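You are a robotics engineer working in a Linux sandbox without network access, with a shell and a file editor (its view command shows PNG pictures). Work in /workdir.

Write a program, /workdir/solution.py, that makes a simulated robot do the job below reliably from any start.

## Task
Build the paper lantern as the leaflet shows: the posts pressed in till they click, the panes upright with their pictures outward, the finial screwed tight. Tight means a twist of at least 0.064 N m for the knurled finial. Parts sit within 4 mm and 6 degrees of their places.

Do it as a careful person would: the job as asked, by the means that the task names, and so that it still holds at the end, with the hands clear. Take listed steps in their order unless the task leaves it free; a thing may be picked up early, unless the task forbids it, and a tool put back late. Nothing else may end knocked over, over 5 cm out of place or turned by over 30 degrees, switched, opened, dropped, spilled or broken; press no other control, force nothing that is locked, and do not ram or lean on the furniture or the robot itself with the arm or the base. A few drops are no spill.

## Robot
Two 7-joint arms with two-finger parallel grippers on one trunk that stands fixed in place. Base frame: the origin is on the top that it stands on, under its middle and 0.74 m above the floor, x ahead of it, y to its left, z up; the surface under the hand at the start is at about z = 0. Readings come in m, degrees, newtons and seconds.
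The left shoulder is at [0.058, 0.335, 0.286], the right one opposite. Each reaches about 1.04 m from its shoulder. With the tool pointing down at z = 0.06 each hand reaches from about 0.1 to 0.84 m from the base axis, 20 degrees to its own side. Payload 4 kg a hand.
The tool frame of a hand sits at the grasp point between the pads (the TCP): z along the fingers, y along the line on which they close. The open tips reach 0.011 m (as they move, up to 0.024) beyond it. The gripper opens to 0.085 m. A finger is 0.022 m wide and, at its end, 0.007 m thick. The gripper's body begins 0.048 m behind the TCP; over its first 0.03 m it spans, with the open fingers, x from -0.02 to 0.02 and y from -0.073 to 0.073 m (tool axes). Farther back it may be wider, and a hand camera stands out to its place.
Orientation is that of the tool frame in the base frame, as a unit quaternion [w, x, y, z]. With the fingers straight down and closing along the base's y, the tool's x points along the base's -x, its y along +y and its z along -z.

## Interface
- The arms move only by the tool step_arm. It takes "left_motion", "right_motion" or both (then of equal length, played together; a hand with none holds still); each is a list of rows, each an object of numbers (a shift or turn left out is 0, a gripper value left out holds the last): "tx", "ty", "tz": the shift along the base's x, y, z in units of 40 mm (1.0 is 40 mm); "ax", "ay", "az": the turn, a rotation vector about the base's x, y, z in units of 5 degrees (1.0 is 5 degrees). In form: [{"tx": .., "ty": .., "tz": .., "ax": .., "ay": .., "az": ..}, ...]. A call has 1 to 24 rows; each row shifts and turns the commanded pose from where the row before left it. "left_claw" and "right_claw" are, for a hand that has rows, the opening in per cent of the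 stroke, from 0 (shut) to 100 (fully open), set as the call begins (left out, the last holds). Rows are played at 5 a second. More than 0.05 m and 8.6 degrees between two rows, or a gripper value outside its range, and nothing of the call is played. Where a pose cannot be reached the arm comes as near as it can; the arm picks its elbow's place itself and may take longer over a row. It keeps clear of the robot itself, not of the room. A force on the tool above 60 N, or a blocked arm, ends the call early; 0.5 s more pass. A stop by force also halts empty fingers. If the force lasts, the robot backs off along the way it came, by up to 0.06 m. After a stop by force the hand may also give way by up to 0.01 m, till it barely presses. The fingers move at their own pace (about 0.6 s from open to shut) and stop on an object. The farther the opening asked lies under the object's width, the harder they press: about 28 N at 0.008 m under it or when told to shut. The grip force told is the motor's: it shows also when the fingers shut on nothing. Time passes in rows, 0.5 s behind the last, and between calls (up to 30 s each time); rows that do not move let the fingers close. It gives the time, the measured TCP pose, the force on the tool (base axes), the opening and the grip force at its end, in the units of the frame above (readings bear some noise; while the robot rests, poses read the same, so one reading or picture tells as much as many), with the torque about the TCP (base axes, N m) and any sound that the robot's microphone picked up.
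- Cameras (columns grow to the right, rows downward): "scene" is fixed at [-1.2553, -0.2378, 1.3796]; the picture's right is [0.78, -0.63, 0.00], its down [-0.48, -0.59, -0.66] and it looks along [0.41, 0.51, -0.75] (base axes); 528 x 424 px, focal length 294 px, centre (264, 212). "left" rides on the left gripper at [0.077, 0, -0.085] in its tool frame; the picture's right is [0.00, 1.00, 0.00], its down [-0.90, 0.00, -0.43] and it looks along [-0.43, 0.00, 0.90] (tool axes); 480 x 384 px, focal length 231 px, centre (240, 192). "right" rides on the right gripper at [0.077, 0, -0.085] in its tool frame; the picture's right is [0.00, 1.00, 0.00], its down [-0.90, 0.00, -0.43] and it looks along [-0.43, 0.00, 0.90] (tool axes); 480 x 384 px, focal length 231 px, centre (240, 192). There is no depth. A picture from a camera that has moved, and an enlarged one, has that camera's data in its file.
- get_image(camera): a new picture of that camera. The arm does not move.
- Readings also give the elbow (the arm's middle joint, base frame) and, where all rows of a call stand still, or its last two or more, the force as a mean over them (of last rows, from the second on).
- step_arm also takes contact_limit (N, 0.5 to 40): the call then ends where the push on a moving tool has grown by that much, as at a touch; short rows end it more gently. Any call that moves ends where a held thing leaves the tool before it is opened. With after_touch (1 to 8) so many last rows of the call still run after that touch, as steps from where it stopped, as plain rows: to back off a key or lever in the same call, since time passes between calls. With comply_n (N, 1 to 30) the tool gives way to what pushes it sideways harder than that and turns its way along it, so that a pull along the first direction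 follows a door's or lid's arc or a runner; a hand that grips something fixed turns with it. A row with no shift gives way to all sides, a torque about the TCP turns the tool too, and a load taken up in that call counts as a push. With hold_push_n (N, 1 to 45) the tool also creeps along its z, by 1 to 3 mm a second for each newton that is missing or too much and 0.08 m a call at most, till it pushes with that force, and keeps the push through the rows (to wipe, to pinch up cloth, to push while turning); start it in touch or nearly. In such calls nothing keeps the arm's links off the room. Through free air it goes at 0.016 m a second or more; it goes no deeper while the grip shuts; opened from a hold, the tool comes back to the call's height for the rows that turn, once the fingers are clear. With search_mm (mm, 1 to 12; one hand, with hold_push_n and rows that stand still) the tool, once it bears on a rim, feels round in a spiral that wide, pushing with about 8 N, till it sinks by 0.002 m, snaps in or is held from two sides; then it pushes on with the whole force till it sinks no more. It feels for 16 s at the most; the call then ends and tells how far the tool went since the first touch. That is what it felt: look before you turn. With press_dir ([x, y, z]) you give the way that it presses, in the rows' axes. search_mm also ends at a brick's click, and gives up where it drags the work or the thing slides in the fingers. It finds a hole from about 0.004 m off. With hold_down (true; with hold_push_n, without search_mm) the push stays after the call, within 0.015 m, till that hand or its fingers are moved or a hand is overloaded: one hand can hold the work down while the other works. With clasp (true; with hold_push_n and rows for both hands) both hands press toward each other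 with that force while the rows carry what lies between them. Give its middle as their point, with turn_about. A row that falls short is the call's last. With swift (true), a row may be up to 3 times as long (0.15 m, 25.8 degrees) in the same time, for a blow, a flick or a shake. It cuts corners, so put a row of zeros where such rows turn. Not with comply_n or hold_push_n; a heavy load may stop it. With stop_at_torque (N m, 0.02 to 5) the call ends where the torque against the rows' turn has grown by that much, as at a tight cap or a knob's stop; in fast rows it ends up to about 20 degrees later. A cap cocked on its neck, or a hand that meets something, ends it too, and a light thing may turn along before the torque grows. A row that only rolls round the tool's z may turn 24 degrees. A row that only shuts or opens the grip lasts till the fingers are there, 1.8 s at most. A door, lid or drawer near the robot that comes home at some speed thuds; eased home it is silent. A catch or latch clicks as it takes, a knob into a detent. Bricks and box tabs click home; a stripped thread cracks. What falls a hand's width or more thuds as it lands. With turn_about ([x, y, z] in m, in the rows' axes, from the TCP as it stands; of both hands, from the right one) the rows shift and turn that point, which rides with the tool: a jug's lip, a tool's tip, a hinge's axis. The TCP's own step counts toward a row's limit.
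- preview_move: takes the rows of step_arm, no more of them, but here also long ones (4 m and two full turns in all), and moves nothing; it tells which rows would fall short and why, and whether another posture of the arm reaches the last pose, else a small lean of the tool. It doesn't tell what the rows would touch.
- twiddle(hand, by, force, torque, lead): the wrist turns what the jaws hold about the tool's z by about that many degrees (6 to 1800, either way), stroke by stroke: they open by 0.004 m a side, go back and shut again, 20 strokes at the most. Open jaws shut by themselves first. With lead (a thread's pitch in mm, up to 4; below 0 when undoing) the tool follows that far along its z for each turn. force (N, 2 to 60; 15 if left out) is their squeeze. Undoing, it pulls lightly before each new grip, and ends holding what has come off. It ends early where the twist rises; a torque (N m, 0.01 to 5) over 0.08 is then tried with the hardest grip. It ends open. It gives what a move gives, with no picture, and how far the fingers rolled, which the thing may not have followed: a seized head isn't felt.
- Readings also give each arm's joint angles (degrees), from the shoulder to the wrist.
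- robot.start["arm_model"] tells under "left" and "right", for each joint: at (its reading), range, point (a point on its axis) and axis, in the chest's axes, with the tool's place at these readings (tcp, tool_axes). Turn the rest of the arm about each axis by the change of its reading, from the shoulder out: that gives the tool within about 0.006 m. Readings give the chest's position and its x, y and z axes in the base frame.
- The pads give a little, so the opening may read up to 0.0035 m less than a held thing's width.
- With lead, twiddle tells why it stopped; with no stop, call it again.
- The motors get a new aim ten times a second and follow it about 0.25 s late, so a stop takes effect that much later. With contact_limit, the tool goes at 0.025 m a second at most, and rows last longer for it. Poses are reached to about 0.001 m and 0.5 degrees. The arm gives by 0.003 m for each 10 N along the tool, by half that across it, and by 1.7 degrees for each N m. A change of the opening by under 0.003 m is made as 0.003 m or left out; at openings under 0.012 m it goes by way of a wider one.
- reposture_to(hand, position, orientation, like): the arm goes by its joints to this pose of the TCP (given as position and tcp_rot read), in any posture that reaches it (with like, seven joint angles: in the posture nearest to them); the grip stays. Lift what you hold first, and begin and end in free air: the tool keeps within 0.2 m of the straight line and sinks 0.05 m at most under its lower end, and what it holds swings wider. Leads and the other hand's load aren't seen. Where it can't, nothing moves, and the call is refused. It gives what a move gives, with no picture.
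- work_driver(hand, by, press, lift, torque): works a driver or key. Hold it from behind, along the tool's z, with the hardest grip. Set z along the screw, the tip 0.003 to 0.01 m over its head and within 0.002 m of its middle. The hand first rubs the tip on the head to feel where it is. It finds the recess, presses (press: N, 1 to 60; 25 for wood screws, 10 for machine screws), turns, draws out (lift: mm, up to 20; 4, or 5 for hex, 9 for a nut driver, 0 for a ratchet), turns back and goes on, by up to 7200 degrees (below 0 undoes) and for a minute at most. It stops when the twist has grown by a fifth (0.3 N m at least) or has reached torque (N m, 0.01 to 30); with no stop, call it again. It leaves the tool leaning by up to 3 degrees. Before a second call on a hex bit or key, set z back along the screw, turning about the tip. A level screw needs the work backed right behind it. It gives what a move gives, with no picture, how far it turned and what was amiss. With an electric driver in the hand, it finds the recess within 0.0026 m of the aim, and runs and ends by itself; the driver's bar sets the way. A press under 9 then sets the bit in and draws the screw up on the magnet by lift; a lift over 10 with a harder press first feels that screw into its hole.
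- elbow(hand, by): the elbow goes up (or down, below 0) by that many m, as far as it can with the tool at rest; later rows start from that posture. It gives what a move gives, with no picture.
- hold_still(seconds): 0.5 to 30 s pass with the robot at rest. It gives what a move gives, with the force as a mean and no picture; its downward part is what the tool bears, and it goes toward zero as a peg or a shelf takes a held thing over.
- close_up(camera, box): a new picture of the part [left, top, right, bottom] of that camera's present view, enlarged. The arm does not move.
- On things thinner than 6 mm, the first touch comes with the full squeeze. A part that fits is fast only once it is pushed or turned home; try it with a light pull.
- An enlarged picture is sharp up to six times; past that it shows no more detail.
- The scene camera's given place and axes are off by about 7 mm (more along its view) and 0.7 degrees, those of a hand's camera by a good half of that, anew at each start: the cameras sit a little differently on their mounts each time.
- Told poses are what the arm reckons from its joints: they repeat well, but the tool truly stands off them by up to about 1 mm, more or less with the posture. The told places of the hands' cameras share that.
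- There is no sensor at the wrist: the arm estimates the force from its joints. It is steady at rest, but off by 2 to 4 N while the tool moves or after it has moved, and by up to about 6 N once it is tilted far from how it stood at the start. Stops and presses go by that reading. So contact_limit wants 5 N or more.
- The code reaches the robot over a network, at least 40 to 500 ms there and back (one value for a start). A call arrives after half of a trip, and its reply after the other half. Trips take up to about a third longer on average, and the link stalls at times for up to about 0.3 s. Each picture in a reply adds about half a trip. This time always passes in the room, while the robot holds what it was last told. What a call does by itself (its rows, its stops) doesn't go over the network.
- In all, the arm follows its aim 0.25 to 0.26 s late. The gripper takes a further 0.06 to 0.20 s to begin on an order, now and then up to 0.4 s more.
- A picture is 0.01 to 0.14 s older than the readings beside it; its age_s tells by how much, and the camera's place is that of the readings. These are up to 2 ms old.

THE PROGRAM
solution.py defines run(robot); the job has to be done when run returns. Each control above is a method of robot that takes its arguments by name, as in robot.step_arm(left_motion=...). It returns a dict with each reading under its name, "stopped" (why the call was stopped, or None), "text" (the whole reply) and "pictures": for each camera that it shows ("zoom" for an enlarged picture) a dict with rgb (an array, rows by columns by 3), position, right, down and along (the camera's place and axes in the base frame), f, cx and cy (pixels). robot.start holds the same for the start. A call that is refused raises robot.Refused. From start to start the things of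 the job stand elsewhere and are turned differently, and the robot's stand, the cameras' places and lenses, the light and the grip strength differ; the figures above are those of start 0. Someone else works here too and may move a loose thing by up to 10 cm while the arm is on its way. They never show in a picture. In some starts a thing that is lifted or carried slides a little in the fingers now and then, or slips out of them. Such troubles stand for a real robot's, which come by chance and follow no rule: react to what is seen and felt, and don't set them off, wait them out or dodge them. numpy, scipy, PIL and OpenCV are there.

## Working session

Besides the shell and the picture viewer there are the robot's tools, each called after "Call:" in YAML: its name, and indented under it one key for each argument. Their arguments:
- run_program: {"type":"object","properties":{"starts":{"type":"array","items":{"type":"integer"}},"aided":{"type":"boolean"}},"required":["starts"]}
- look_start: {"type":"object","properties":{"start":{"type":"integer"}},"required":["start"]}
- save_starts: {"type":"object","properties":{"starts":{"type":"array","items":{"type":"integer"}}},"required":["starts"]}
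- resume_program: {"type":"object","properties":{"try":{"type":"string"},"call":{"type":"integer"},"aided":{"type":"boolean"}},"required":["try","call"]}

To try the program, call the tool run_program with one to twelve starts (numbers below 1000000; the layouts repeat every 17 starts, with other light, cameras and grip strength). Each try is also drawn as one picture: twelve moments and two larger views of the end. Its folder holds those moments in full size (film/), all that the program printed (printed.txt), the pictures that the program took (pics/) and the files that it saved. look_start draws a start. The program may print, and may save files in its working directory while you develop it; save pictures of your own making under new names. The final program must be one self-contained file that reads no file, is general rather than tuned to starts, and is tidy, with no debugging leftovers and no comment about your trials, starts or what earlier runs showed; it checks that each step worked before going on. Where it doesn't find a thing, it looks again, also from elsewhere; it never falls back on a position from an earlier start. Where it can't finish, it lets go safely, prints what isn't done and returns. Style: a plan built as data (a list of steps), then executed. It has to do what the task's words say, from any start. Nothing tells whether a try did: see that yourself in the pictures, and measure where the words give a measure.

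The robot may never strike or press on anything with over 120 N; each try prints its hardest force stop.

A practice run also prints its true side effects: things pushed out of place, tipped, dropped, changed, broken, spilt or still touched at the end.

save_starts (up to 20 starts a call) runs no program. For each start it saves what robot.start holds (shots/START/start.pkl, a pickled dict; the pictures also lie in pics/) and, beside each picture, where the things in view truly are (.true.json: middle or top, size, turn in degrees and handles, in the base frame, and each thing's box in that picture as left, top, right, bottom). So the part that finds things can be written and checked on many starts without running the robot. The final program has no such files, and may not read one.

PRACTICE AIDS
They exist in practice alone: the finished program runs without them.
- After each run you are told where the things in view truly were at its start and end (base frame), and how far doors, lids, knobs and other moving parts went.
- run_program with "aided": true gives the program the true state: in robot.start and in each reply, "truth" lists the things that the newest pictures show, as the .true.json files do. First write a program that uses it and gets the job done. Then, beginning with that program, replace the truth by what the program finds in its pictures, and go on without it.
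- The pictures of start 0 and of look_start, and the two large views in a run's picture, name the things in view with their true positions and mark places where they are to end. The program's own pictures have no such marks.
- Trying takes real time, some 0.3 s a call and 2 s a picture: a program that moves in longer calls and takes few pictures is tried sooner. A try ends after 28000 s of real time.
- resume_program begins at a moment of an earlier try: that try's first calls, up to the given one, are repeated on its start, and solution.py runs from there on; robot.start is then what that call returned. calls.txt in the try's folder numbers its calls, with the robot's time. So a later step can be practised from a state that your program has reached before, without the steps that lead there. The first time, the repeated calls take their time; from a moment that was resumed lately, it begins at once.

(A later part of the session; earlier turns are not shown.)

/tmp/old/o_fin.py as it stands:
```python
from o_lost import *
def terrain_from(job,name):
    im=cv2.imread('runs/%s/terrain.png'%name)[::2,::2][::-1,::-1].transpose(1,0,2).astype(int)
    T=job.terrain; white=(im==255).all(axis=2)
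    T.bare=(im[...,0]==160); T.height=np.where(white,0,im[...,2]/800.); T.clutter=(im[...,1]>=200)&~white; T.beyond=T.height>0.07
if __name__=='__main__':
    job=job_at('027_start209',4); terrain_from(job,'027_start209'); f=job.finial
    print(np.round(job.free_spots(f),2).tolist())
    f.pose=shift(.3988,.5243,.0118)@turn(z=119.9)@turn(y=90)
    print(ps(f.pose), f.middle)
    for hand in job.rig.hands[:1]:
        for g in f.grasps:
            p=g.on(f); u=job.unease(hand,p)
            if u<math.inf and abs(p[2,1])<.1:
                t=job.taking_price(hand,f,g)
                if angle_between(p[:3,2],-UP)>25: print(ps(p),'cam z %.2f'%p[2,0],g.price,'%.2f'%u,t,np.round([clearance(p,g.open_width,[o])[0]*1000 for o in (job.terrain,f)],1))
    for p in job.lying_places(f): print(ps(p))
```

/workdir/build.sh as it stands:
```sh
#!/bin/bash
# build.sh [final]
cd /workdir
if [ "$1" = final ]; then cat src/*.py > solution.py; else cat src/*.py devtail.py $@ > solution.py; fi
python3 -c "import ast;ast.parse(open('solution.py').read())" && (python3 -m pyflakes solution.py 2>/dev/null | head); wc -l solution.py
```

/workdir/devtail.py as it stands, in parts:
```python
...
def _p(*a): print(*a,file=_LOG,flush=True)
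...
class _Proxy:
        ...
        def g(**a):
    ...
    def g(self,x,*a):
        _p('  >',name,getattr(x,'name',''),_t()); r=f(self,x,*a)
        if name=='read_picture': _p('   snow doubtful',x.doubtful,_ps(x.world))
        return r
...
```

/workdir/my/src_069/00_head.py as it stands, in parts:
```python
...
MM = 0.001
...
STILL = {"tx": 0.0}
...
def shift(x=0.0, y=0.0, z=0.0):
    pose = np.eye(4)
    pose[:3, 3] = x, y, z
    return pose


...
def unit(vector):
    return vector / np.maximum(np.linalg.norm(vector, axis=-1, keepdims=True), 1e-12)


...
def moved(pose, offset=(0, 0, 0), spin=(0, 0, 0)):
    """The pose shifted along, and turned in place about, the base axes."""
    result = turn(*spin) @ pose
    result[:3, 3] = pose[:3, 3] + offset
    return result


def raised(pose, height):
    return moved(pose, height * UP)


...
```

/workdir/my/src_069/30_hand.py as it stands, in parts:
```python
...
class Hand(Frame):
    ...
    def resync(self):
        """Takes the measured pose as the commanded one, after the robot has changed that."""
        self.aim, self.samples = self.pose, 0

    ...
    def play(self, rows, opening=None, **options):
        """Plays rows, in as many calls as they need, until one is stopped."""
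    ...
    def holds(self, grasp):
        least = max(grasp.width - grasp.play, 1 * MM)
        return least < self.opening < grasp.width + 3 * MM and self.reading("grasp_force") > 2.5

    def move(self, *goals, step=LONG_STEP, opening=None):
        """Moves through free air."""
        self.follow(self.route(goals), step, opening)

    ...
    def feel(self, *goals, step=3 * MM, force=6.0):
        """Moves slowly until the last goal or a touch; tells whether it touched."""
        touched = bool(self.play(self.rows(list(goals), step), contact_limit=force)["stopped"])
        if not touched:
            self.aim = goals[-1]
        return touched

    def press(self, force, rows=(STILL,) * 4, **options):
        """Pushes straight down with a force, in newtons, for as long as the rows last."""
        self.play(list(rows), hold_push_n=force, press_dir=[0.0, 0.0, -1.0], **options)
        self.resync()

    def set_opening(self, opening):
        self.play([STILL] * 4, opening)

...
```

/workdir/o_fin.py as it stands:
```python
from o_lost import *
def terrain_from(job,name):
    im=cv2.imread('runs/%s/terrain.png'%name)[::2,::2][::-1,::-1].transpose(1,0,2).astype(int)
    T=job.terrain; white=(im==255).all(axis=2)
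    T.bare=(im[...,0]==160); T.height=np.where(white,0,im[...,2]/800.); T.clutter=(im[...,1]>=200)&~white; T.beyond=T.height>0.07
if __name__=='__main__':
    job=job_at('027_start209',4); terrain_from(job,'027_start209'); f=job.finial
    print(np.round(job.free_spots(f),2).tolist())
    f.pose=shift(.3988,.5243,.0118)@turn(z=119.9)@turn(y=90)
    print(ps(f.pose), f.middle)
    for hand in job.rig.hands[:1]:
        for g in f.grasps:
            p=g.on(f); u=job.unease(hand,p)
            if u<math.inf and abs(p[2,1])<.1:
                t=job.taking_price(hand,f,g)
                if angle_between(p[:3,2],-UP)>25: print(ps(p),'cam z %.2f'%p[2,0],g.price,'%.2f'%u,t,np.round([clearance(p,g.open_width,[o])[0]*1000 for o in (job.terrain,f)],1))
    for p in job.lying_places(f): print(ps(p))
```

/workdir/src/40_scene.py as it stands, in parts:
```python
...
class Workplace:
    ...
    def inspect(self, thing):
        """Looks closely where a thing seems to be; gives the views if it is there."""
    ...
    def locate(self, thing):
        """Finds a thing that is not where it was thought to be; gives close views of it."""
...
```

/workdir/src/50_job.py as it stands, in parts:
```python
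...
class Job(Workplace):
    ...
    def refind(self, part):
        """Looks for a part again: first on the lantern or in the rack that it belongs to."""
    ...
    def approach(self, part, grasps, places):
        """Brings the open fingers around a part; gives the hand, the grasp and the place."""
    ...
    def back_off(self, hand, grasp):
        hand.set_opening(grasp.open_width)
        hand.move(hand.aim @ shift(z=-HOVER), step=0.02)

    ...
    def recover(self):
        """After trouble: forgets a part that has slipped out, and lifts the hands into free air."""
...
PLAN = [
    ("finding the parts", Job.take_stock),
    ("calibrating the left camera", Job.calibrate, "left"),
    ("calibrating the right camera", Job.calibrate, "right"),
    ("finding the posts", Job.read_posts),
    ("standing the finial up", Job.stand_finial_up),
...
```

```bash
cd /workdir && cat src/40_scene.py | sed -n 1,540p
```

```text
# ---------------------------------------------------------------- the workplace

GOOD_FIT, CLEAR_FIT = 0.5, 0.7
VIEW_SPREAD = (0.4, 0.4, 0.4, 0.04, 0.04, 0.04)
LIFTS = np.array([0.0, 0.04, 0.08, 0.13, 0.19, 0.26, 0.34])


class Terrain:
    """The bare table, and heights to keep above: over clutter on it and over all beyond it."""

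    CELL, CLUTTER, BEYOND = 0.01, 0.065, 0.3
    middle, radius = WORK_CENTRE, math.inf

    def __init__(self):
        ticks = np.arange(-0.95, 0.95, self.CELL)
        self.grid = np.dstack(np.meshgrid(ticks, ticks, [0.0])) + WORK_CENTRE
        self.bare = np.zeros(self.grid.shape[:2], bool)
        self.clutter, self.beyond = self.bare.copy(), self.bare.copy()
        self.height = np.zeros(self.bare.shape)

    def spread(self, cells):
        """Each cell's distance from the nearest of some cells."""
        return cv2.distanceTransform(np.uint8(~cells), cv2.DIST_L2, 3).clip(0, 1e3) * self.CELL

    def chart(self, views, things):
        """Reads the bare table, its edge and the clutter on it from wide views."""
        sights = [evidence([view], [view.depth_map(things)], "table", self.grid) for view in views]
        table, seen = np.max(sights, axis=0)
        self.bare = table > 0.5
        roomy = np.uint8(self.spread(~self.bare) > 0.02)
        _, labels, stats, _ = cv2.connectedComponentsWithStats(roomy)
        large = np.isin(labels, 1 + np.flatnonzero(stats[1:, cv2.CC_STAT_AREA] > 100))
        outline = cv2.convexHull(cv2.findNonZero(np.uint8(self.spread(large) <= 0.03)))
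        self.beyond = cv2.fillConvexPoly(np.zeros(large.shape, np.uint8), outline, 1) == 0
        self.clutter = (seen > 0) & ~self.bare & ~self.beyond
        self.discount(things)

    def discount(self, things):
        """Takes known things out of the clutter, and with them whatever is too small to count."""
        for thing in things:
            self.clutter &= thing.distance(self.grid + 0.012 * UP) > 0.03
        self.clutter &= self.spread(self.spread(~self.clutter) > 0.03) < 0.05
        heaps = self.CLUTTER * np.clip(1.5 - self.spread(self.clutter) / 0.02, 0, 1)
        walls = np.minimum(6 * self.spread(~self.beyond), self.BEYOND)
        self.height = np.maximum(heaps, walls)

    def match(self, thing):
        """The pose in which a large thing covers most clutter; None where it covers little."""
        count = math.ceil(thing.radius / self.CELL) + 3
        patch = np.dstack(np.meshgrid(*[np.arange(-count, count + 1) * self.CELL] * 2, [1 * MM]))
        best = 0.6, None
        for yaw in range(0, int(thing.period), 3):
            outside = thing.solids[0].distance(apply(turn(z=-yaw), patch))
            inner, ring = np.float32(outside < 0), np.float32((outside > 0) & (outside < 0.03))
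            kernel = inner / inner.sum() - 0.3 * ring / ring.sum()
            score = cv2.filter2D(np.float32(self.clutter), -1, kernel)
            peak = np.unravel_index(score.argmax(), score.shape)
            if score[peak] > best[0]:
                best = score[peak], shift(*self.grid[peak]) @ turn(z=yaw)
        return best[1]

    def cells(self, points):
        index = np.rint((points - self.grid[0, 0]) / self.CELL).astype(int)
        index = index.clip(0, len(self.grid) - 1)
        return index[..., 1], index[..., 0]

    def distance(self, points):
        return points[:, 2] - self.height[self.cells(points)]

    def spare(self):
        """How far each cell is from anything but bare table."""
        return self.spread(~self.bare | (self.height > 0))


class Workplace:
    """What is known of the things on the table, and the ways to look at and get about them."""

    def __init__(self, robot):
        self.rig = Rig(robot)
        self.base, self.leaflet = make_base(), make_leaflet()
        self.post_rack, self.pane_rack = make_post_rack(), make_pane_rack()
        self.posts = [Post() for _ in SOCKETS]
        self.panes = {picture: Pane(picture, paint) for picture, paint in PANE_PAINTS.items()}
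        self.tea_light, self.roof, self.finial = make_tea_light(), make_roof(), make_finial()
        self.parts = [*self.posts, self.tea_light, *self.panes.values(), self.roof, self.finial]
        self.terrain = Terrain()

    def known(self, *but):
        """The things whose places are known, but for some and what they carry."""
        things = [self.base, self.leaflet, self.post_rack, self.pane_rack, *self.parts]
        return [t for t in things if t.pose is not None and t not in but and t.carrier not in but]

    def load(self, carrier):
        return [part for part in self.parts if part.pose is not None and part.carrier is carrier]

    # ------------------------------------------------------------ getting about

    def obstacles(self, hand):
        return self.known(hand) + self.rig.stand + self.rig.other(hand).body()

    def passable(self, hand, start, goals, opening):
        """Whether hand and load keep well off all things on the way through the goals."""
        things = self.known(hand) + [self.terrain]
        robot = self.rig.stand + self.rig.other(hand).body()
        ends = start, goals[-1]
        least_swing = min(0.14, *(hand.swing(pose) - MM for pose in ends))
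        least_room = max(-4 * MM, min(0, *(clearance(p, opening, robot)[0] - MM for p in ends)))
        for pose in hand.course(start, goals):
            if (hand.swing(pose) < least_swing or clearance(pose, opening, things)[0] < 0.02
                    or clearance(pose, opening, robot)[0] < least_room):
                return False
            if hand.held:
                dots = apply(pose @ hand.held.pose, hand.held.solids[0].dots(0.012))
                if room(dots, things).min() < 0.02 or room(dots, robot).min() < 0.005:
                    return False
        return True

    def way_to(self, hand, goal, opening, onward=()):
        """Poses that lead up, across and down to a goal, as low and straight as is safe."""
        start = hand.aim
        for via in hand.detours(start, goal):
            refusals = 0
            for z in min(start[2, 3], goal[2, 3]) + LIFTS:
                first, *across = [at_height(p, max(z, p[2, 3])) for p in [start, *via, goal]]
                up = [first] if z > start[2, 3] + MM else []
                down = [goal] if z > goal[2, 3] + MM else []
                way = up + across + down
                if refusals < 2 and self.passable(hand, first, across, max(hand.opening, opening)):
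                    if hand.can_follow(way + list(onward)):
                        return way
                    refusals += 1
        return []

    def travel(self, hand, goal, opening=None, onward=()):
        """Moves to a goal, if there is a safe way to it and the arm could go onward from there."""
        if hand.flipped and not hand.held:
            self.park(hand)
        way = self.way_to(hand, goal, opening or 0.0, onward)
        if not way and hand.twisted:
            self.park(hand)
            way = self.way_to(hand, goal, opening or 0.0, onward)
        if way:
            hand.sweep(way, opening)
        return bool(way) and (not onward or hand.can_follow(onward))

    def must_travel(self, hand, goal):
        if not self.travel(hand, goal):
            self.park(self.rig.other(hand))
            self.park(hand)
            if not self.travel(hand, goal):
                raise NoGrasp(f"there is no free way for the {hand.name} hand")

    def rise(self, hand, height, step=0.015):
        """Lifts a hand straight up; slantwise or turning where the arm cannot do that."""
        slants = [(0, 0), *itertools.product((10, 25, 50), range(0, 360, 45))]
        ways = [apply(turn(z=heading), [math.tan(math.radians(slant)), 0, 1])
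                for slant, heading in slants]
        goals = [moved(hand.aim, height * way) for way in ways]
        if not hand.held:
            goals += [plumb(goals[0]) @ turn(z=roll) for roll in (0, 45, -45, 90, -90)]
        hand.move(next((goal for goal in goals if hand.can_follow([goal])), goals[0]), step=step)

    def perch(self, hand, forward, sideways, lean=2.0):
        """A pose high over the table, with the camera looking toward the other arm."""
        return shift(forward, hand.side * sideways, 0.42) @ pointing_down(-90 * hand.side, lean)

    def park(self, hand):
        """Takes a hand out of the way, and its arm into an easy posture."""
        lantern = 0.0 if self.base.pose is None else hand.side * self.base.pose[1, 3]
        goal = self.perch(hand, 0.37, max(0.57, lantern + 0.47))
        if gap(hand.pose, goal)[0] > 0.02:
            way = self.way_to(hand, goal, 0.0)
            if way:
                hand.sweep(way)
            else:
                self.rise(hand, max(0.25 - hand.aim[2, 3], 0.0), 0.04)
                with contextlib.suppress(Trouble):
                    self.rise(hand, max(0.36 - hand.aim[2, 3], 0.0), 0.04)
                hand.untwist(goal)
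        if hand.twisted:
            hand.untwist(goal)

    # ------------------------------------------------------------ looking

    def vantages(self, hand, points, distances, leans, ignored=()):
        """Poses from which a free hand sees the points, as (worth, heading, pose)."""
        target = (points.min(0) + points.max(0)) / 2
        obstacles = self.obstacles(hand)
        found = []
        for heading, distance, lean in itertools.product(range(0, 360, 20), distances, leans):
            pose = hand.viewpoint(target, distance, heading, lean)
            strain = hand.strain(pose)
            if strain < 0.85 and clearance(pose, STROKE, obstacles + [self.terrain])[0] > 0.025:
                eye = apply(pose, hand.camera[:3, 3])
                entries = [t.entry(eye, points - eye) for t in obstacles if t not in ignored]
                seen = np.mean(np.min(entries, axis=0) > 0.98)
                found.append((seen - 0.3 * strain - 0.6 * distance / distances[0], heading, pose))
        return found

    def tour(self, hand, things, distances, leans, earlier=(), along=np.zeros(3)):
        """Views of some things, one for each distance, from new headings or along a line."""
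        points = np.vstack([thing.extent for thing in things])
        self.park(self.rig.other(hand))
        views, headings = [], [azimuth(view.camera[:3, 2]) for view in earlier]
        for distance in distances:
            def worth(vantage):
                apart = min([abs(wrap(vantage[1] - h)) for h in headings] + [100])
                facing = abs((vantage[2] @ hand.camera)[:3, 2] @ along)
                return vantage[0] + apart / 100 + 2 * facing - gap(hand.pose, vantage[2])[1] / 700

            ranges = distance * np.array([1, 1.35, 1.8])
            vantages = self.vantages(hand, points, ranges, leans, things)
            for _, heading, pose in sorted(vantages, key=worth, reverse=True)[:4]:
                if self.travel(hand, pose, STROKE):
                    views.append(hand.look(points, 1.2 + 0.03 / np.ptp(points, axis=0).max()))
                    headings.append(heading)
                    break
        return views

    def free_hands(self):
        return [hand for hand in self.rig.hands if not hand.held]

    def hands_by_distance(self, point):
        return sorted(self.rig.hands, key=lambda hand: np.linalg.norm(hand.pose[:3, 3] - point))

    def nearest_hand(self, point):
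        """The free hand that works most easily over a point."""
        def unease(hand):
            return abs(np.linalg.norm((point - hand.shoulder)[:2]) - 0.36)
        return min(self.free_hands(), key=unease)

    def survey(self, forward=0.3):
        """Wide views of the whole work area from the free hands."""
        views = []
        for hand in sorted(self.rig.hands, key=lambda hand: -hand.side * hand.pose[1, 3]):
            self.park(hand)
        for hand in self.free_hands():
            for sideways, lean in ((0.52, 2.0), (0.12, 12.0)):
                if self.travel(hand, self.perch(hand, forward, sideways, lean), STROKE):
                    views.append(hand.look())
            self.park(hand)
        return views

    def spot(self, thing, views, centre, radius, rests, ruled_out=()):
        """Puts a thing where its colours are best seen; tells whether they are seen at all."""
        others = self.known(thing) + list(ruled_out)
        pose, score = max((search(views, thing, rest, centre, radius, others) for rest in rests),
                          key=lambda found: found[1])
        if score > 0.08:
            thing.pose, thing.carrier, thing.askew = pose, None, False
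        return score > 0.08

    def looseness(self, thing):
        """How far a thing at rest may be from where it is thought to be."""
        if thing.carrier is self.pane_rack:
            return 1.2, 1.5, 0.3, 0.3, 1.2, 1
        if thing.carrier is self.post_rack:
            return 1.5, 1.5, 0.3, 0.5, 0.5, 2.5
        if thing.holder:
            return 4, 1, 4, 2, 4, 2
        if thing.askew:
            return 2.5, 2.5, 2.5, 3, 3, 3
        yaw = 0 if thing.round and thing.upright else min(12.0, 0.25 / thing.radius)
        return 4.5, 4.5, 0.3, 0, 0, yaw

    def refine(self, thing, views, spread, reach):
        """Fits a thing to the views; gives the share of its outline that is really there."""
        unknowns = [Unknown(thing, spread, shift(*apply(thing.pose, thing.centre)))]
        unknowns += [Unknown(view, VIEW_SPREAD) for view in views[1:]]
        return fit(views, [thing], unknowns, self.known(thing) + self.load(thing), reach)[thing]

    def odds(self, part, points):
        """How likely a part is at some points: less on clutter, not at all under the leaflet.

        Beyond the table's edge only a pane counts, which may lie across it.
        """
        cells, overhang = self.terrain.cells(points), 0.06 * isinstance(part, Pane)
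        on_table = self.terrain.spread(~self.terrain.beyond)[cells] <= overhang
        in_the_open = self.leaflet.distance(points + MM * UP) > 0
        return on_table * in_the_open * np.where(self.terrain.clutter[cells], 0.4, 1.0)

    def track_down(self, part, views, centre, radius, ruled_out=()):
        """Gives a part the pose, in any attitude, that suits the views best; tells how well."""
        others = self.known(part) + list(ruled_out)
        stray = Stray(views, part, centre, radius, others, self.odds)

        def trial():
            support = self.refine(part, views, self.looseness(part), 14 * MM)
            part.pose = raised(part.pose, max(-part.extent[:, 2].min(), 0.0))
            score = stray.score(part.pose)
            return support + score, support * (score > 0.08)

        poses = stray.poses(8)
        if not poses:
            return 0.0
        part.carrier, part.askew = None, True
        best_outcome([part, *views], poses, trial)
        return best_outcome([part, *views], slid(part.pose), trial)[1]

    def settle(self, part, views):
        """Gives a part the pose, at rest on the table, that suits best; tells how well."""
        centre = part.middle
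        poses = [part.pose for rest in part.rests if self.spot(part, views, centre, 0.03, [rest])]
        if not poses:
            return 0.0
        return best_outcome([part, *views], poses,
                            lambda: self.refine(part, views, self.looseness(part), 14 * MM))

    def inspect(self, thing):
        """Looks closely where a thing seems to be; gives the views if it is there."""
        centre, distance = thing.middle, 0.19 + 1.2 * thing.radius
        hand = self.nearest_hand(centre)
        views = self.tour(hand, [thing, *self.load(thing)], (distance,) * 2, (-12, 5))
        if not views:
            return []
        if thing not in self.parts:
            support = self.refine(thing, views, self.looseness(thing), 14 * MM)
        else:
            support = 0.0 if isinstance(thing, (Post, Pane)) else self.settle(thing, views)
            if support < CLEAR_FIT:
                resting = support, thing.pose, False
                views += self.tour(hand, [thing], (distance,), (-25, -12), views)
                support = self.track_down(thing, views, centre, thing.radius + 0.04)
                fallen = support - 0.05, thing.pose, True
                support, thing.pose, thing.askew = max(resting, fallen, key=lambda found: found[0])
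        if support <= GOOD_FIT:
            return []
        self.terrain.discount([thing])
        if thing.round:
            # Its x axis is made to point down, as in its resting poses.
            thing.pose = thing.pose @ turn(z=azimuth(-thing.pose[2, :3]))
        if isinstance(thing, Pane):
            thing.doubtful = True
            self.read_picture(thing, views)
        return views

    def catch_up(self, views, sought):
        """Notes where large things have been moved to, lest they be taken for the thing sought."""
        for thing in (self.roof, self.post_rack, self.pane_rack):
            if views and thing in self.known(sought) and thing.carrier is None and not thing.askew:
                others = self.known(thing)
                pose, score = search(views, thing, thing.rests[0], thing.middle, 0.12, others)
                offset = (pose - thing.pose)[:3, 3]
                if score > 0.2 and np.linalg.norm(offset) > 0.015:
                    thing.pose = moved(thing.pose, offset)

    def sightings(self, sought):
        """Views to search in, with the range: first around the last known place, then all over."""
        def around(point, views):
            area = fixed("area", [block(150, 150, (0, 40))], shift(*point[:2]))
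            return views + self.tour(self.nearest_hand(point), [area], (0.4, 0.4), (0, 12), views)

        views, last = [], sought.last_seen if sought.pose is None else sought.middle
        for _ in range(2) if last is not None else ():
            views = around(last, views)
            yield views, last, 0.22
        views = self.survey()
        self.catch_up(views, sought)
        yield views, WORK_CENTRE, WORK_RADIUS
        likeliest = 0.0 if last is None else last[1]
        for aside in sorted((-0.45, -0.15, 0.15, 0.45), key=lambda y: abs(y - likeliest)):
            point = WORK_CENTRE + [0, aside, 0]
            yield around(point, []), point, 0.26

    def locate(self, thing):
        """Finds a thing that is not where it was thought to be; gives close views of it."""
        believed = thing.pose
        for views, centre, radius in self.sightings(thing):
            ruled_out = []

            def sighted():
                if thing in self.parts and radius < WORK_RADIUS:
                    return self.track_down(thing, views, centre, radius, ruled_out) > 0.4
                return self.spot(thing, views, centre, radius, thing.rests, ruled_out)

            while len(ruled_out) < 2 and views and sighted():
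                close = self.inspect(thing)
                if close:
                    return close
                ruled_out.append(fixed("mistake", thing.solids, thing.pose))
            thing.pose = believed
        raise Trouble(f"the {thing.name} is nowhere to be seen")

    def take_stock(self):
        """Finds all things roughly, in wide views."""
        views = self.survey()
        self.terrain.chart(views, [])
        self.leaflet.pose = self.terrain.match(self.leaflet)
        if self.leaflet.pose is None:
            raise Trouble("the leaflet is not to be seen")
        fit(views, [self.leaflet], [Unknown(self.leaflet, (6, 12, 0, 0, 0, 2))], (), 0.03, 4 * MM)

        def sighted(thing, attitudes=1):
            return self.spot(thing, views, WORK_CENTRE, WORK_RADIUS, thing.rests[:attitudes])

        sighted(self.base)
        sighted(self.roof)
        for parts, rack, slots in reversed(self.racks()):
            if sighted(rack):
                for part, slot in zip(parts, slots):
                    part.pose, part.carrier = slot, rack
        sighted(self.tea_light)
        sighted(self.finial, attitudes=2)
        self.terrain.chart(views, self.known())

    def free_spots(self, part):
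        """Points on the bare table, well away from all things: a few in easy reach of each arm."""
        spare, least = self.terrain.spare(), max(part.radius, 0.035)
        points, spare = self.terrain.grid[spare > least], spare[spare > least]
        for thing in self.known(part) + self.rig.stand:
            margin = 0.03 if thing is self.base else 0.0
            spare = np.minimum(spare, thing.distance(points + 0.012 * UP) - margin)
        spots = []
        for hand in self.rig.hands:
            ahead, aside, _ = (points - hand.shoulder).T
            price = (((np.hypot(ahead, aside) - 0.4) / 0.15) ** 2 + np.arctan2(aside, ahead) ** 4
                     + np.linalg.norm(points - self.base.middle, axis=1) / 0.4
                     - np.minimum(spare, 0.09) / 0.03)
            price[spare < least] = math.inf
            for _ in range(4):
                for spot in spots:
                    price[np.linalg.norm(points - spot, axis=1) < 0.07] = math.inf
                if price.min(initial=math.inf) < 2:
                    spots.append(points[price.argmin()])
        return spots

    def racks(self):
        return [(self.posts, self.post_rack, POST_SLOTS),
                (list(self.panes.values()), self.pane_rack, PANE_SLOTS)]

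    def base_in(self, view, rough):
        """The base's pose as one view alone shows it; None where it shows it badly."""
        base, others = self.base, self.known(self.base)
        base.pose, _ = search([view], base, np.eye(4), rough[:3, 3], 0.03, others)
        fit([view], [base], [Unknown(base, (5, 5, 5, 0, 0, 3))], others, 16 * MM)
        mark = base.marks[0].dots(4 * MM) * [1, 0.8, 1]
        mark[:, 0] = 0.5 * (mark[:, 0] + mark[:, 0].mean())
        poses = [base.pose @ turn(z=angle) for angle in SQUARE]
        whiteness = [coverage(view, apply(pose, mark), "white", ())[0] for pose in poses]
        base.pose = poses[int(np.argmax(whiteness))]
        support = fit([view], [base], [Unknown(base, (2, 2, 2, 0.3, 0.3, 1))], others)[base]
        found, base.pose = base.pose, rough
        return found if max(whiteness) > 0.3 and support > 0.6 else None

    def calibrate(self, name):
        """Learns how a hand's camera sits on its mount, from views of the base all round."""
        hand, base = next(hand for hand in self.rig.hands if hand.name == name), self.base
        hand.lens.pose = np.eye(4)
        if base.pose is None:
            self.locate(base)
        views = self.tour(hand, [base], (0.24, 0.34, 0.24, 0.3), (0, 12))
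        found = [(view, self.base_in(view, base.pose)) for view in views]
        found = [(view, pose) for view, pose in found if pose is not None]
        if len(found) < 3 or not self.reconcile(hand, *zip(*found)):
            hand.lens.pose = np.eye(4)
            self.locate(base)
            raise Trouble("the views of the base do not agree")

    def reconcile(self, hand, views, poses):
        """Fits the base and the camera's seat to all views at once; tells whether they agree."""
        base, lens = self.base, hand.lens
        terms = [np.hstack([np.eye(3, 2), -view.camera[:3, :3]]) for view in views]
        terms = np.vstack(terms + [0.1 * np.eye(5)[2:]])
        places = np.concatenate([pose[:3, 3] for pose in poses] + [np.zeros(3)])
        solution = np.linalg.lstsq(terms, places, rcond=None)[0]
        base.pose = shift(*solution[:2]) @ turn(z=azimuth(poses[0][:3, 0]))
        lens.pose = shift(*solution[2:])
        wobbles = [Unknown(view, VIEW_SPREAD, roam=4) for view in views]
        unknowns = [Unknown(base, (3, 3, 0, 0, 0, 1), roam=0),
                    Unknown(lens, (2, 2, 3, 0.5, 0.5, 0.5), roam=0), *wobbles]
        support = fit(views, [base], unknowns, self.known(base), 8 * MM, 1.2 * MM)[base]
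        return support > 0.65 and all(gap(w.frame.pose, w.start)[0] < 2 * MM for w in wobbles)

    def read_rack(self, parts, rack, slots):
        """Finds which of the parts stands in which slot of their rack, and which way round."""
        views = (rack.pose is not None and self.inspect(rack)) or self.locate(rack)
        flat = rack is self.pane_rack
        dummies = [fixed("slot", parts[0].solids, rack.pose @ slot) for slot in slots]
        if flat:
            hand = self.nearest_hand(rack.middle)
            views += self.tour(hand, dummies, (0.36,), (-25, -10), along=rack.pose[:3, 0])
        free = list(dummies)
        lost = [part for part in parts if part.pose is None]
        for part in self.load(rack) + lost:
            shares = [face_shares(dummy, part.paint, views, dummies) for dummy in free]
            shares = [np.average(share, weights=np.abs(weight) + 1e-6) for share, weight in shares]
            if max(shares, default=0.0) > 0.2:
                slot = free.pop(int(np.argmax(shares)))
                part.pose, part.carrier = inverse(rack.pose) @ slot.pose, rack
            elif part.carrier is rack:
                part.forget()
        standing = self.load(rack)
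        spread = (0.6, 1.5, 0.3, 0.3, 3, 0.7) if flat else (0.7, 0.7, 0.3, 0.7, 0.7, 2)
        unknowns = [Unknown(part, spread) for part in standing]
        support = fit(views, standing, unknowns, self.known(), 8 * MM)
        for pane in standing if flat else ():
            self.read_picture(pane, views)
            pane.doubtful = False
        for part in standing:
            if part in lost and part.last_seen is not None and support[part] < GOOD_FIT:
                part.pose = part.carrier = None

    def strip(self, pane, pose, height, paint, views):
        """The share of a paint in a level strip on the picture side of a pane at some pose."""
        grid = itertools.product([-1.2], range(-28, 29, 7), range(height - 3, height + 4, 3))
        points = apply(pose, np.array(list(grid)) * MM)
        facing = [view for view in views if unit(pane.middle - view.eye) @ pose[:3, 0] > 0.3]
        sights = [coverage(view, points, paint, self.known(pane)) for view in facing]
        return np.mean([share for share, visible in sights if visible > 0.5] or [0.0])

    def read_picture(self, pane, views):
        """Turns a pane's pose so that its picture and the snow under it are where they show."""
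        def snow(pose):
            white, coloured = (self.strip(pane, pose, 7, p, views) for p in ("paper", pane.paint))
            return white - coloured

        figure, weight = face_shares(pane, None, views, self.known())
        plain_back = (1 - np.minimum(figure / 0.14, 2)) @ weight / (np.abs(weight).sum() + 0.05)
        snows = np.array([snow(pane.world @ symmetry) for symmetry in pane.symmetries])
        scores = snows + [plain_back * flip[0, 0] + 0.1 * flip[2, 2] for flip in pane.symmetries]
        scores[0] += 0.25
        pane.pose = pane.pose @ pane.symmetries[np.argmax(scores)]
        pane.doubtful = pane.doubtful and snows[np.argmax(scores)] < 0.3

    def shows_top(self, pane, views):
        """Whether a pane's colour is seen to end at its top, from either side."""
        def ends(pose):
            under, over = (self.strip(pane, pose, z, pane.paint, views) for z in (96, 111))
            return under - over > 0.3

        return ends(pane.world) or ends(pane.world @ turn(z=180))
```

```bash
cd /workdir && grep -n -A4 "DROP" runs/074_start359/log.txt | cut -c1-200; grep -n "STEP\|track" runs/074_start359/log.txt | cut -c1-200 | tail -14;  grep -n -A4 "DROP" runs/077_start376/log.txt | cut -c1-200; grep -n "STEP\|track" runs/077_start376/log.txt | cut -c1-200 | tail -22; cat o_calls.py
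```

```text
372:   DROP moon pane (226.6 319.8 164.9|y15.1 t0.2) share 0.33
373-      #377 t567.2 step r n3 {'right_claw': 19.3} P[232.3, 298.0, 264.7] F[0.4, -0.3, 1.0] w15.8/0 J62,41,-21,58,9,68,20 heard: thud
374-      #378 t568.8 step r n4 {'right_claw': 0.0} P[232.3, 298.0, 264.7] F[0.4, -0.3, 1.0] w0.0/34 J62,41,-21,58,9,68,20 
375-   TROUBLE t569 the moon pane has left the fingers
376-      #380 t571.8 step r n11  P[287.6, -48.5, 326.7] F[0.3, -0.1, 0.6] w0.0/34 J52,1,-4,102,6,68,-34 
--
701:   DROP finial (411.9 128.4 171.8|y174.1 t0.5) share 0.49
702-      #734 t1100.4 step l n3 {'left_claw': 44.7} P[383.5, 96.0, 209.2] F[1.1, -1.3, -0.4] w38.0/0 J40,18,5,104,-2,58,-82 heard: thud
703-      #735 t1102.2 step l n4 {'left_claw': 0.0} P[383.5, 96.0, 209.1] F[1.0, -1.5, -0.5] w0.0/32 J40,18,5,104,-2,58,-82 
704-   TROUBLE t1102 the finial has left the fingers
705-      #737 t1105.3 step l n11 {'left_claw': 100.0} P[347.2, 82.1, 242.2] F[-0.2, -1.8, -1.3] w85.1/0 J31,14,-12,103,3,63,-9 
438:   track071 t686 moon pane 0.98 (109.1 275.4 -0.0|y-134.8 t90.0) [161. 282.  -0.] r0.11 views 3 call 452 cpu2.7 true [([0.16, 0.282, 0.001], 90)]
475:   track074 t750 moon pane 0.00 (89.5 199.4 -0.7|y79.2 t89.8) [141. 207.  -1.] r0.22 views 2 call 487 cpu1.7 true [([0.141, 0.208, 0.001], 90)]
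478:   track075 t755 moon pane 0.98 (89.7 199.4 -0.6|y77.8 t89.8) [141. 207.  -0.] r0.22 views 4 call 493 cpu2.4 true [([0.141, 0.208, 0.001], 90)]
490:   track076 t784 moon pane 0.98 (192.3 214.8 0.6|y-73.4 t90.2) [141. 207.   0.] r0.11 views 3 call 510 cpu2.7 true [([0.141, 0.208, 0.001], 90)]
524:   track079 t837 moon pane 0.00 (192.6 214.9 -0.6|y54.4 t90.3) [141. 207.  -1.] r0.22 views 2 call 540 cpu1.7 true [([0.141, 0.208, 0.001], 90)]
527:   track080 t844 moon pane 0.98 (89.6 199.8 -0.4|y134.1 t90.2) [141. 207.  -1.] r0.22 views 4 call 546 cpu2.7 true [([0.141, 0.208, 0.001], 90)]
539:   track081 t873 moon pane 0.98 (192.4 214.7 0.8|y-33.2 t90.3) [141. 207.   1.] r0.11 views 3 call 563 cpu2.6 true [([0.141, 0.208, 0.001], 90)]
603:STEP sliding in the tree pane t957 call 625
631:STEP sliding in the star pane t999 call 655
659:STEP putting on the roof t1042 call 685
688:STEP putting on the finial t1082 call 718
710:   track112 t1114 finial 0.86 (402.8 102.2 9.9|y90.5 t88.3) [419. 102.  10.] r0.22 views 2 call 744 cpu1.7 true [([0.418, 0.102, 0.012], 90)]
758:STEP screwing the finial tight t1176 call 792
779:STEP standing clear t1402 call 814
461:   DROP house pane (335.2 218.8 166.2|y7.2 t0.2) share 0.48
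462-      #491 t773.6 step l n3 {'left_claw': 19.3} P[335.4, 209.8, 266.2] F[0.9, 0.2, -0.2] w16.1/0 J19,2,-5,112,0,65,-113 heard: thud
463-      #492 t775.3 step l n4 {'left_claw': 0.0} P[335.4, 209.9, 266.2] F[0.9, 0.2, -0.2] w0.0/30 J19,2,-5,112,0,65,-113 
464-   TROUBLE t775 the house pane has left the fingers
465-      #494 t777.8 step l n5 {'left_claw': 100.0} P[300.3, 378.3, 249.5] F[0.3, -1.4, -1.0] w85.2/0 J-4,-0,20,120,-11,68,-51 
403:STEP setting in the tea light t683 call 431
431:STEP finding the panes t736 call 463
449:STEP sliding in the house pane t755 call 477
483:   track083 t799 house pane 0.96 (260.7 197.8 23.0|y105.4 t90.0) [311. 212.  23.] r0.22 views 2 call 510 cpu1.5 true [([0.31, 0.212, 0.023], 90)]
489:   track084 t814 house pane 0.97 (361.8 226.0 22.7|y154.4 t90.1) [311. 212.  23.] r0.11 views 3 call 521 cpu2.7 true [([0.31, 0.212, 0.023], 90)]
532:   track089 t873 house pane 0.97 (473.9 225.9 1.5|y-76.8 t89.3) [460. 176.   2.] r0.22 views 2 call 561 cpu1.7 true [([0.46, 0.176, 0.001], 90)]
538:   track090 t889 house pane 0.98 (446.0 125.4 1.8|y164.3 t90.0) [460. 176.   2.] r0.11 views 3 call 572 cpu2.8 true [([0.46, 0.176, 0.001], 90)]
559:   track091 t921 house pane 0.97 (420.8 98.2 1.7|y138.9 t89.7) [435. 148.   2.] r0.22 views 2 call 590 cpu1.6 true [([0.434, 0.149, 0.001], 90)]
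565:   track092 t936 house pane 0.98 (420.7 98.0 1.9|y160.8 t89.9) [435. 148.   2.] r0.11 views 3 call 601 cpu2.5 true [([0.434, 0.149, 0.001], 90)]
601:   track097 t974 house pane 0.98 (447.8 198.3 1.7|y-55.6 t89.3) [434. 148.   2.] r0.22 views 2 call 633 cpu1.7 true [([0.434, 0.148, 0.001], 90)]
607:   track098 t989 house pane 0.96 (448.0 198.9 1.3|y-57.5 t89.8) [434. 149.   1.] r0.11 views 3 call 644 cpu2.6 true [([0.434, 0.148, 0.001], 90)]
645:   track103 t1035 house pane 0.98 (445.0 198.5 1.8|y-55.8 t89.3) [431. 148.   2.] r0.22 views 2 call 677 cpu1.6 true [([0.431, 0.149, 0.001], 90)]
651:   track104 t1049 house pane 0.98 (445.9 199.1 1.9|y28.9 t90.3) [432. 149.   2.] r0.11 views 3 call 688 cpu2.5 true [([0.431, 0.149, 0.001], 90)]
690:   track109 t1096 house pane 0.97 (422.2 171.9 1.9|y-7.3 t89.7) [429. 120.   2.] r0.22 views 2 call 723 cpu1.7 true [([0.428, 0.12, 0.001], 90)]
696:   track110 t1111 house pane 0.98 (435.3 68.8 1.5|y51.9 t89.6) [429. 121.   2.] r0.11 views 3 call 734 cpu2.5 true [([0.428, 0.12, 0.001], 90)]
770:STEP sliding in the moon pane t1226 call 806
805:STEP sliding in the tree pane t1285 call 843
833:STEP sliding in the star pane t1330 call 873
866:STEP putting on the roof t1387 call 908
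895:STEP putting on the finial t1431 call 941
928:STEP screwing the finial tight t1481 call 977
946:STEP standing clear t1690 call 996
import sys,glob,os,itertools
d='runs/'+sys.argv[1]; lo=int(sys.argv[2]); hi=int(sys.argv[3])
L=[l.split() for l in open(d+'/calls.txt') if l[0].isdigit()]
ns=[int(l[0]) for l in L if l[3] in('get_image','close_up')]
fs=sorted((f for f in glob.glob(d+'/pics/*.png') if not os.path.basename(f).startswith('000')),key=lambda f:int(os.path.basename(f).split('_')[0]))
P=dict(zip(ns,[os.path.basename(f)[:-4] for f in fs]))
out=[]
for k,g in itertools.groupby([l for l in L if lo<=int(l[0])<=hi],key=lambda l:(l[3],P.get(int(l[0])))):
    g=list(g); out.append('%s:%s%s'%(g[0][0],'['+k[1]+']' if k[1] else k[0][:4],'x%d'%len(g) if len(g)>1 else ''))
print(' '.join(out))
```

```bash
cd /workdir && python3 mk_res2.py 077_start376 11 "house pane" .335 .219 1 && cat > my/x_edge.py <<'EOF'

def _exp(job):
    pane=job.panes['house']; job.refind(pane); res=collections.defaultdict(list)
    edge=[g for g in pane.passing if g.plunge]
    for trial in range(36):
        s='ABC'[trial%3]
        try:
            hand,grasp,place=job.approach(pane,edge,lambda:[raised(pane.world,.1)])
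            if s!='A' and abs(hand.aim[2,1])<.05:
                hand.move(moved(hand.aim,spin=np.degrees(np.cross(hand.aim[:3,1],unit(hand.aim[:3,1]*[1,1,0])))),step=2*MM)
            hand.feel(hand.aim@shift(z=grasp.plunge),step=2*MM,force=5.0)
            if s=='A': hand.set_opening(grasp.clasp)
            elif s=='B':
                hand.press(10); hand.play([STILL]*5,grasp.clasp,hold_push_n=10,press_dir=[0.,0.,-1.]); hand.resync()
            else:
                hand.press(9); hand.set_opening(grasp.clasp)
            ok=hand.holds(grasp); at=hand.aim
            if ok:
                hand.move(raised(hand.aim,4*MM),raised(hand.aim,.03),step=.01)
                hand.move(raised(hand.aim,.04),raised(hand.aim,0),step=.04)
                ok=hand.holds(grasp)
            if ok: hand.feel(raised(at,-1*MM),step=4*MM,force=6.)
            job.back_off(hand,grasp)
        except Trouble as t:
            ok=False; job.recover()
        res[s].append(int(ok)); _p('RESULT',s,ok,dict(res))
        if not ok:
            job.rig.bumps=0
            if pane.pose is None or not job.inspect(pane): job.locate(pane)
    print(dict(res))
PLAN[11]=(PLAN[11][0],_exp)
ATTEMPTS=1
EOF
./build.sh my/x_resume.py my/x_edge.py
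```

```text
2980 solution.py
```

Call:
resume_program:
  try: "077_start376"
  call: 492
  aided: true

```text
start 376: the program ran to its end; ended at 1740 s after 692 calls; force stops 0; side effects: none; picture: runs/080_start376/film.png
truly, at the start (base frame, m): battery tea light middle [0.421, -0.313, 0.019], turned 31.0 degrees; star pane middle [0.301, 0.34, 0.058], turned -75.0 degrees; tree pane middle [0.26, 0.208, 0.058], turned -75.0 degrees; moon pane middle [0.23, 0.32, 0.058], turned -75.0 degrees; house pane middle [0.337, 0.229, 0.058], turned -75.0 degrees; lantern roof middle [0.405, -0.2, 0.029], turned -90.0 degrees; grooved post middle [0.196, -0.26, 0.069], turned -67.0 degrees; grooved post middle [0.251, -0.236, 0.069], turned -67.0 degrees; knurled finial middle [0.43, 0.017, 0.012], turned 55.0 degrees; leaflet middle [0.604, -0.02, 0.133], turned -90.0 degrees; lantern base middle [0.3, 0.0, 0.013], turned -90.0 degrees; post rack middle [0.236, -0.275, 0.011], turned -67.0 degrees; folded pink t-shirt middle [0.539, 0.335, 0.031], turned 91.0 degrees; pane rack middle [0.281, 0.274, 0.011], turned -75.0 degrees; folded pink t-shirt middle [0.54, 0.344, 0.01], turned 89.0 degrees
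truly, at the end (base frame, m): battery tea light middle [0.3, 0.0, 0.039], turned 31.0 degrees; star pane middle [0.297, 0.354, 0.058], turned -75.0 degrees; tree pane middle [0.251, 0.221, 0.058], turned -75.0 degrees; moon pane middle [0.23, 0.335, 0.058], turned -75.0 degrees; house pane middle [0.319, 0.232, 0.023], turned -74.0 degrees; lantern roof middle [0.405, -0.2, 0.029], turned -90.0 degrees; grooved post middle [0.345, 0.045, 0.073], turned -90.0 degrees; grooved post middle [0.255, 0.045, 0.073], turned -90.0 degrees; knurled finial middle [0.381, 0.516, 0.016], turned 105.0 degrees; pane rack middle [0.279, 0.289, 0.011], turned -75.0 degrees; lantern base middle [0.3, 0.0, 0.013], turned -90.0 degrees; folded pink t-shirt middle [0.539, 0.335, 0.031], turned 91.0 degrees; folded pink t-shirt middle [0.54, 0.344, 0.01], turned 89.0 degrees; leaflet middle [0.604, -0.02, 0.133], turned -90.0 degrees; pink t-shirt middle [0.528, 0.684, 0.03], its own corners (two of the hem, then the upper outer ends) [[0.563, 0.672, 0.002], [0.554, 0.614, 0.002], [0.573, 0.651, 0.023], [0.494, 0.683, 0.002]], the middle of its top edge [0.496, 0.62, 0.002], 21% lying open
{'A': [1, 0, 1, 1, 0, 0, 1, 0, 1, 0, 1, 1], 'B': [1, 1, 1, 1, 0, 1, 1, 1, 0, 1, 1, 1], 'C': [1, 1, 1, 1, 0, 1, 1, 1, 0, 1, 1, 1]}
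```

```bash
cd /workdir && grep -n -B9 "RESULT [BC] False" runs/080_start376/log.txt | cut -c1-215; echo; grep -n -B10 "RESULT C True" runs/080_start376/log.txt | cut -c1-200 | head -24
```

```text
279-      #281 t1168.9 step l n9 {'left_claw': 100.0} P[327.6, 226.4, 174.6] F[0.0, -0.6, -1.3] w85.2/0 J11,6,-14,129,7,41,-44 
280-      #282 t1170.6 step l n5 {'left_claw': 100.0} P[333.0, 216.2, 174.6] F[-1.2, 0.1, -0.8] w85.2/0 J6,7,-18,128,4,40,-7 
281-      #285 t1174.0 step l n9 {'left_claw': 100.0} P[312.7, 178.8, 166.2] F[0.9, -0.2, -0.5] w85.2/0 J12,16,-28,120,14,52,25 
282-      #286 t1175.7 step l n5 {'left_claw': 100.0} P[301.5, 159.4, 162.3] F[-0.2, 0.5, -1.2] w85.2/0 J19,19,-32,120,23,55,34 
283-   track034 t1176 house pane 0.98 (364.9 236.6 22.5|y-68.8 t90.1) [314. 223.  22.] r0.11 views 3 call 287 cpu4.0 true [([0.314, 0.224, 0.023], 90)]
284-  > read_picture house pane t1176
285-   snow doubtful True (364.9 236.6 22.5|y111.2 t90.1)
286-   TROUBLE t1176 no hand can take the house pane where it is
287-      #289 t1181.8 step l n3  P[301.4, 160.0, 185.1] F[0.1, 0.6, -1.6] w85.2/0 J18,16,-33,118,21,59,37 
288:RESULT B False {'A': [1, 0, 1, 1, 0], 'B': [1, 1, 1, 1, 0], 'C': [1, 1, 1, 1]}
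--
290-      #294 t1186.9 step l n9 {'left_claw': 100.0} P[354.0, 202.3, 161.0] F[0.7, -0.3, -2.2] w85.2/0 J13,22,-16,111,8,60,-0 
291-      #295 t1188.6 step l n5 {'left_claw': 100.0} P[379.4, 222.6, 161.3] F[0.5, 0.4, -1.1] w85.2/0 J9,23,-8,108,-0,60,-17 
292-      #298 t1191.9 step l n9 {'left_claw': 100.0} P[328.7, 265.4, 160.6] F[0.6, -1.9, -0.3] w85.2/0 J5,12,5,126,-16,48,-56 
293-      #299 t1193.6 step l n5 {'left_claw': 100.0} P[301.9, 286.0, 161.1] F[-0.4, -1.7, -1.1] w85.2/0 J4,4,10,136,-20,41,-79 
294-   track035 t1194 house pane 0.96 (364.9 238.1 22.7|y-44.3 t90.3) [314. 225.  22.] r0.11 views 3 call 300 cpu3.9 true [([0.314, 0.224, 0.023], 90)]
295-  > read_picture house pane t1194
296-   snow doubtful True (364.9 238.1 22.7|y135.7 t90.3)
297-   TROUBLE t1194 no hand can take the house pane where it is
298-      #302 t1199.7 step l n3  P[302.5, 286.3, 184.8] F[0.1, -1.2, -1.7] w85.2/0 J4,1,10,133,-17,46,-83 
299:RESULT C False {'A': [1, 0, 1, 1, 0], 'B': [1, 1, 1, 1, 0], 'C': [1, 1, 1, 1, 0]}
--
498-   fit058 t1479 house pane 0.95 (363.7 242.0 24.2|y-58.9 t89.9) | house[-0.1,-0.2,0.8,0.3,0.8,0] cpu0.0
499-      #504 t1480.9 step r n2  P[299.3, 224.4, 35.6] F[-0.8, -0.9, 2.0] w85.2/0 J65,55,-4,70,4,54,-54 
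500-      #505 t1482.2 step r n3 {'contact_limit': 5.0} P[299.4, 225.4, 32.3] F[-0.8, -1.6, 4.7] w85.7/1 J65,56,-4,70,4,54,-54 
501-      #506 t1483.7 step r n4 {'hold_push_n': 10} P[299.0, 226.0, 31.7] F[-2.7, -1.2, 9.8] w85.9/2 J65,56,-4,70,4,53,-54 
502-      #507 t1485.6 step r n5 {'hold_push_n': 10, 'right_claw': 88.2} P[300.9, 225.2, 35.3] F[-1.1, -1.3, 9.9] w78.7/18 J65,55,-4,70,4,54,-54 
503-      #508 t1487.3 step r n5  P[299.8, 224.6, 60.0] F[-0.1, -0.2, 0.1] w78.7/17 J65,53,-4,69,4,57,-54 
504-      #509 t1488.4 step r n2  P[300.5, 225.4, 65.4] F[-2.0, -0.3, -0.8] w73.7/0 J65,53,-4,69,4,58,-54 stopped in row 2 (right hand): the held thing left the tool; the commanded pose is now the measured one
505-   TROUBLE t1488 the right hand was stopped in row 2 (right hand): the held thing left the tool; the commanded pose is now the measured one
506-      #511 t1491.1 step r n9  P[300.3, 224.7, 185.1] F[-1.5, -0.2, 1.0] w73.7/0 J65,46,-4,60,4,74,-53 
507:RESULT B False {'A': [1, 0, 1, 1, 0, 0, 1, 0, 1], 'B': [1, 1, 1, 1, 0, 1, 1, 1, 0], 'C': [1, 1, 1, 1, 0, 1, 1, 1]}
--
511-      #519 t1504.2 step l n9 {'left_claw': 100.0} P[328.1, 230.8, 175.2] F[-0.3, -0.3, -0.7] w85.2/0 J4,6,-20,128,8,42,-44 
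512-      #520 t1505.9 step l n5 {'left_claw': 100.0} P[333.7, 221.5, 176.2] F[-0.4, 0.3, 0.0] w85.2/0 J-1,7,-24,128,5,41,-7 
513-      #523 t1509.3 step l n9 {'left_claw': 100.0} P[313.0, 182.8, 167.9] F[0.4, -0.8, -1.3] w85.2/0 J6,16,-34,121,16,52,23 
514-      #524 t1511.0 step l n5 {'left_claw': 100.0} P[302.7, 164.3, 162.6] F[-0.5, 0.9, -2.1] w85.2/0 J12,20,-41,120,26,56,31 
515-   track059 t1511 house pane 0.98 (367.2 236.5 22.5|y-65.3 t90.1) [317. 222.  22.] r0.11 views 3 call 525 cpu3.7 true [([0.317, 0.223, 0.023], 90)]
516-  > read_picture house pane t1511
517-   snow doubtful True (367.2 236.5 22.5|y114.7 t90.1)
518-   TROUBLE t1511 no hand can take the house pane where it is
519-      #527 t1516.8 step l n3  P[302.4, 164.7, 185.4] F[-0.9, -0.2, -1.8] w85.2/0 J10,17,-42,118,23,60,35 
520:RESULT C False {'A': [1, 0, 1, 1, 0, 0, 1, 0, 1], 'B': [1, 1, 1, 1, 0, 1, 1, 1, 0], 'C': [1, 1, 1, 1, 0, 1, 1, 1, 0]}

78-   fit012 t892 house pane 0.96 (260.2 197.6 23.4|y-171.6 t89.4) | house[-0.5,0.1,0.6,-0.1,0,0] cpu0.0
79-      #83 t893.0 step r n2  P[310.8, 210.6, 36.3] F[-0.4, -0.6, 1.0] w85.2/0 J53,57,-25,72,25,56,-67 
80-      #84 t894.3 step r n3 {'contact_limit': 5.0} P[310.8, 210.9, 32.3] F[-0.5, -1.4, 3.9] w85.2/0 J53,57,-24,72,25,55,-67 
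81-      #85 t895.8 step r n4 {'hold_push_n': 9} P[310.4, 213.0, 30.9] F[0.1, -0.3, 8.0] w85.9/2 J53,57,-25,72,25,54,-67 
82-      #86 t897.5 step r n4 {'right_claw': 88.2} P[311.1, 213.2, 35.1] F[-2.3, 0.2, 12.5] w78.7/18 J53,57,-25,71,25,56,-67 
83-      #87 t899.2 step r n5  P[311.0, 210.1, 57.0] F[0.4, 1.0, -0.7] w78.7/18 J53,55,-25,71,24,58,-66 
84-      #88 t900.5 step r n3  P[310.8, 210.4, 57.4] F[0.5, -0.3, -1.3] w78.7/17 J54,55,-24,71,24,58,-66 
85-      #89 t902.7 step r n7 {'contact_limit': 6.0} P[310.1, 212.5, 35.4] F[-0.3, -0.6, 2.0] w78.7/17 J54,57,-23,72,24,55,-66 stopped in row 7 (right hand): the force on the tool changed by as much a
86-      #90 t904.4 step r n4 {'right_claw': 100.0} P[310.5, 212.5, 35.4] F[0.5, 1.0, 1.0] w85.2/0 J54,57,-24,72,24,56,-66 
87-      #91 t906.1 step r n5  P[309.9, 212.0, 105.5] F[0.0, 0.2, 0.2] w85.2/0 J53,51,-25,69,22,63,-64 
88:RESULT C True {'A': [1], 'B': [1], 'C': [1]}
--
144-      #150 t991.5 step r n2  P[312.7, 210.2, 35.6] F[0.4, -0.4, 0.3] w85.2/0 J55,56,-20,72,21,55,-65 
145-      #151 t992.9 step r n3 {'contact_limit': 5.0} P[312.4, 210.7, 32.4] F[-0.4, -1.2, 3.3] w85.7/1 J55,56,-20,72,21,55,-65 
146-      #152 t994.4 step r n4 {'hold_push_n': 9} P[311.9, 213.6, 30.4] F[-1.1, 0.8, 7.7] w86.4/3 J55,56,-20,72,21,54,-65 
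147-      #153 t996.3 step r n4 {'right_claw': 88.2} P[312.8, 215.2, 34.2] F[-1.5, 0.0, 11.2] w78.7/18 J55,56,-20,72,21,54,-64 
148-      #154 t998.0 step r n5  P[312.5, 210.2, 55.6] F[-0.4, 0.5, -0.9] w78.7/17 J55,55,-20,71,20,57,-64 
149-      #155 t999.1 step r n2  P[312.1, 213.2, 60.5] F[-0.2, -0.4, -0.4] w78.7/17 J55,54,-20,72,20,56,-64 
150-      #156 t1000.8 step r n5  P[312.1, 213.3, 60.4] F[-1.9, 1.3, 0.4] w78.7/18 J55,54,-20,72,20,56,-64 
151-      #157 t1003.2 step r n8 {'contact_limit': 6.0} P[311.8, 213.7, 34.8] F[-0.3, -1.4, 1.9] w78.7/18 J56,56,-19,72,20,53,-64 stopped in row 8 (right hand): the force on the tool changed by as muc
152-      #158 t1005.0 step r n4 {'right_claw': 100.0} P[311.8, 213.9, 34.8] F[-0.5, -1.4, 1.6] w85.2/0 J56,56,-19,72,20,53,-64 
153-      #159 t1006.6 step r n5  P[310.4, 212.1, 104.7] F[-0.7, 0.7, -0.7] w85.2/0 J55,50,-20,70,18,61,-62 
154:RESULT C True {'A': [1, 0], 'B': [1, 1], 'C': [1, 1]}
--
```

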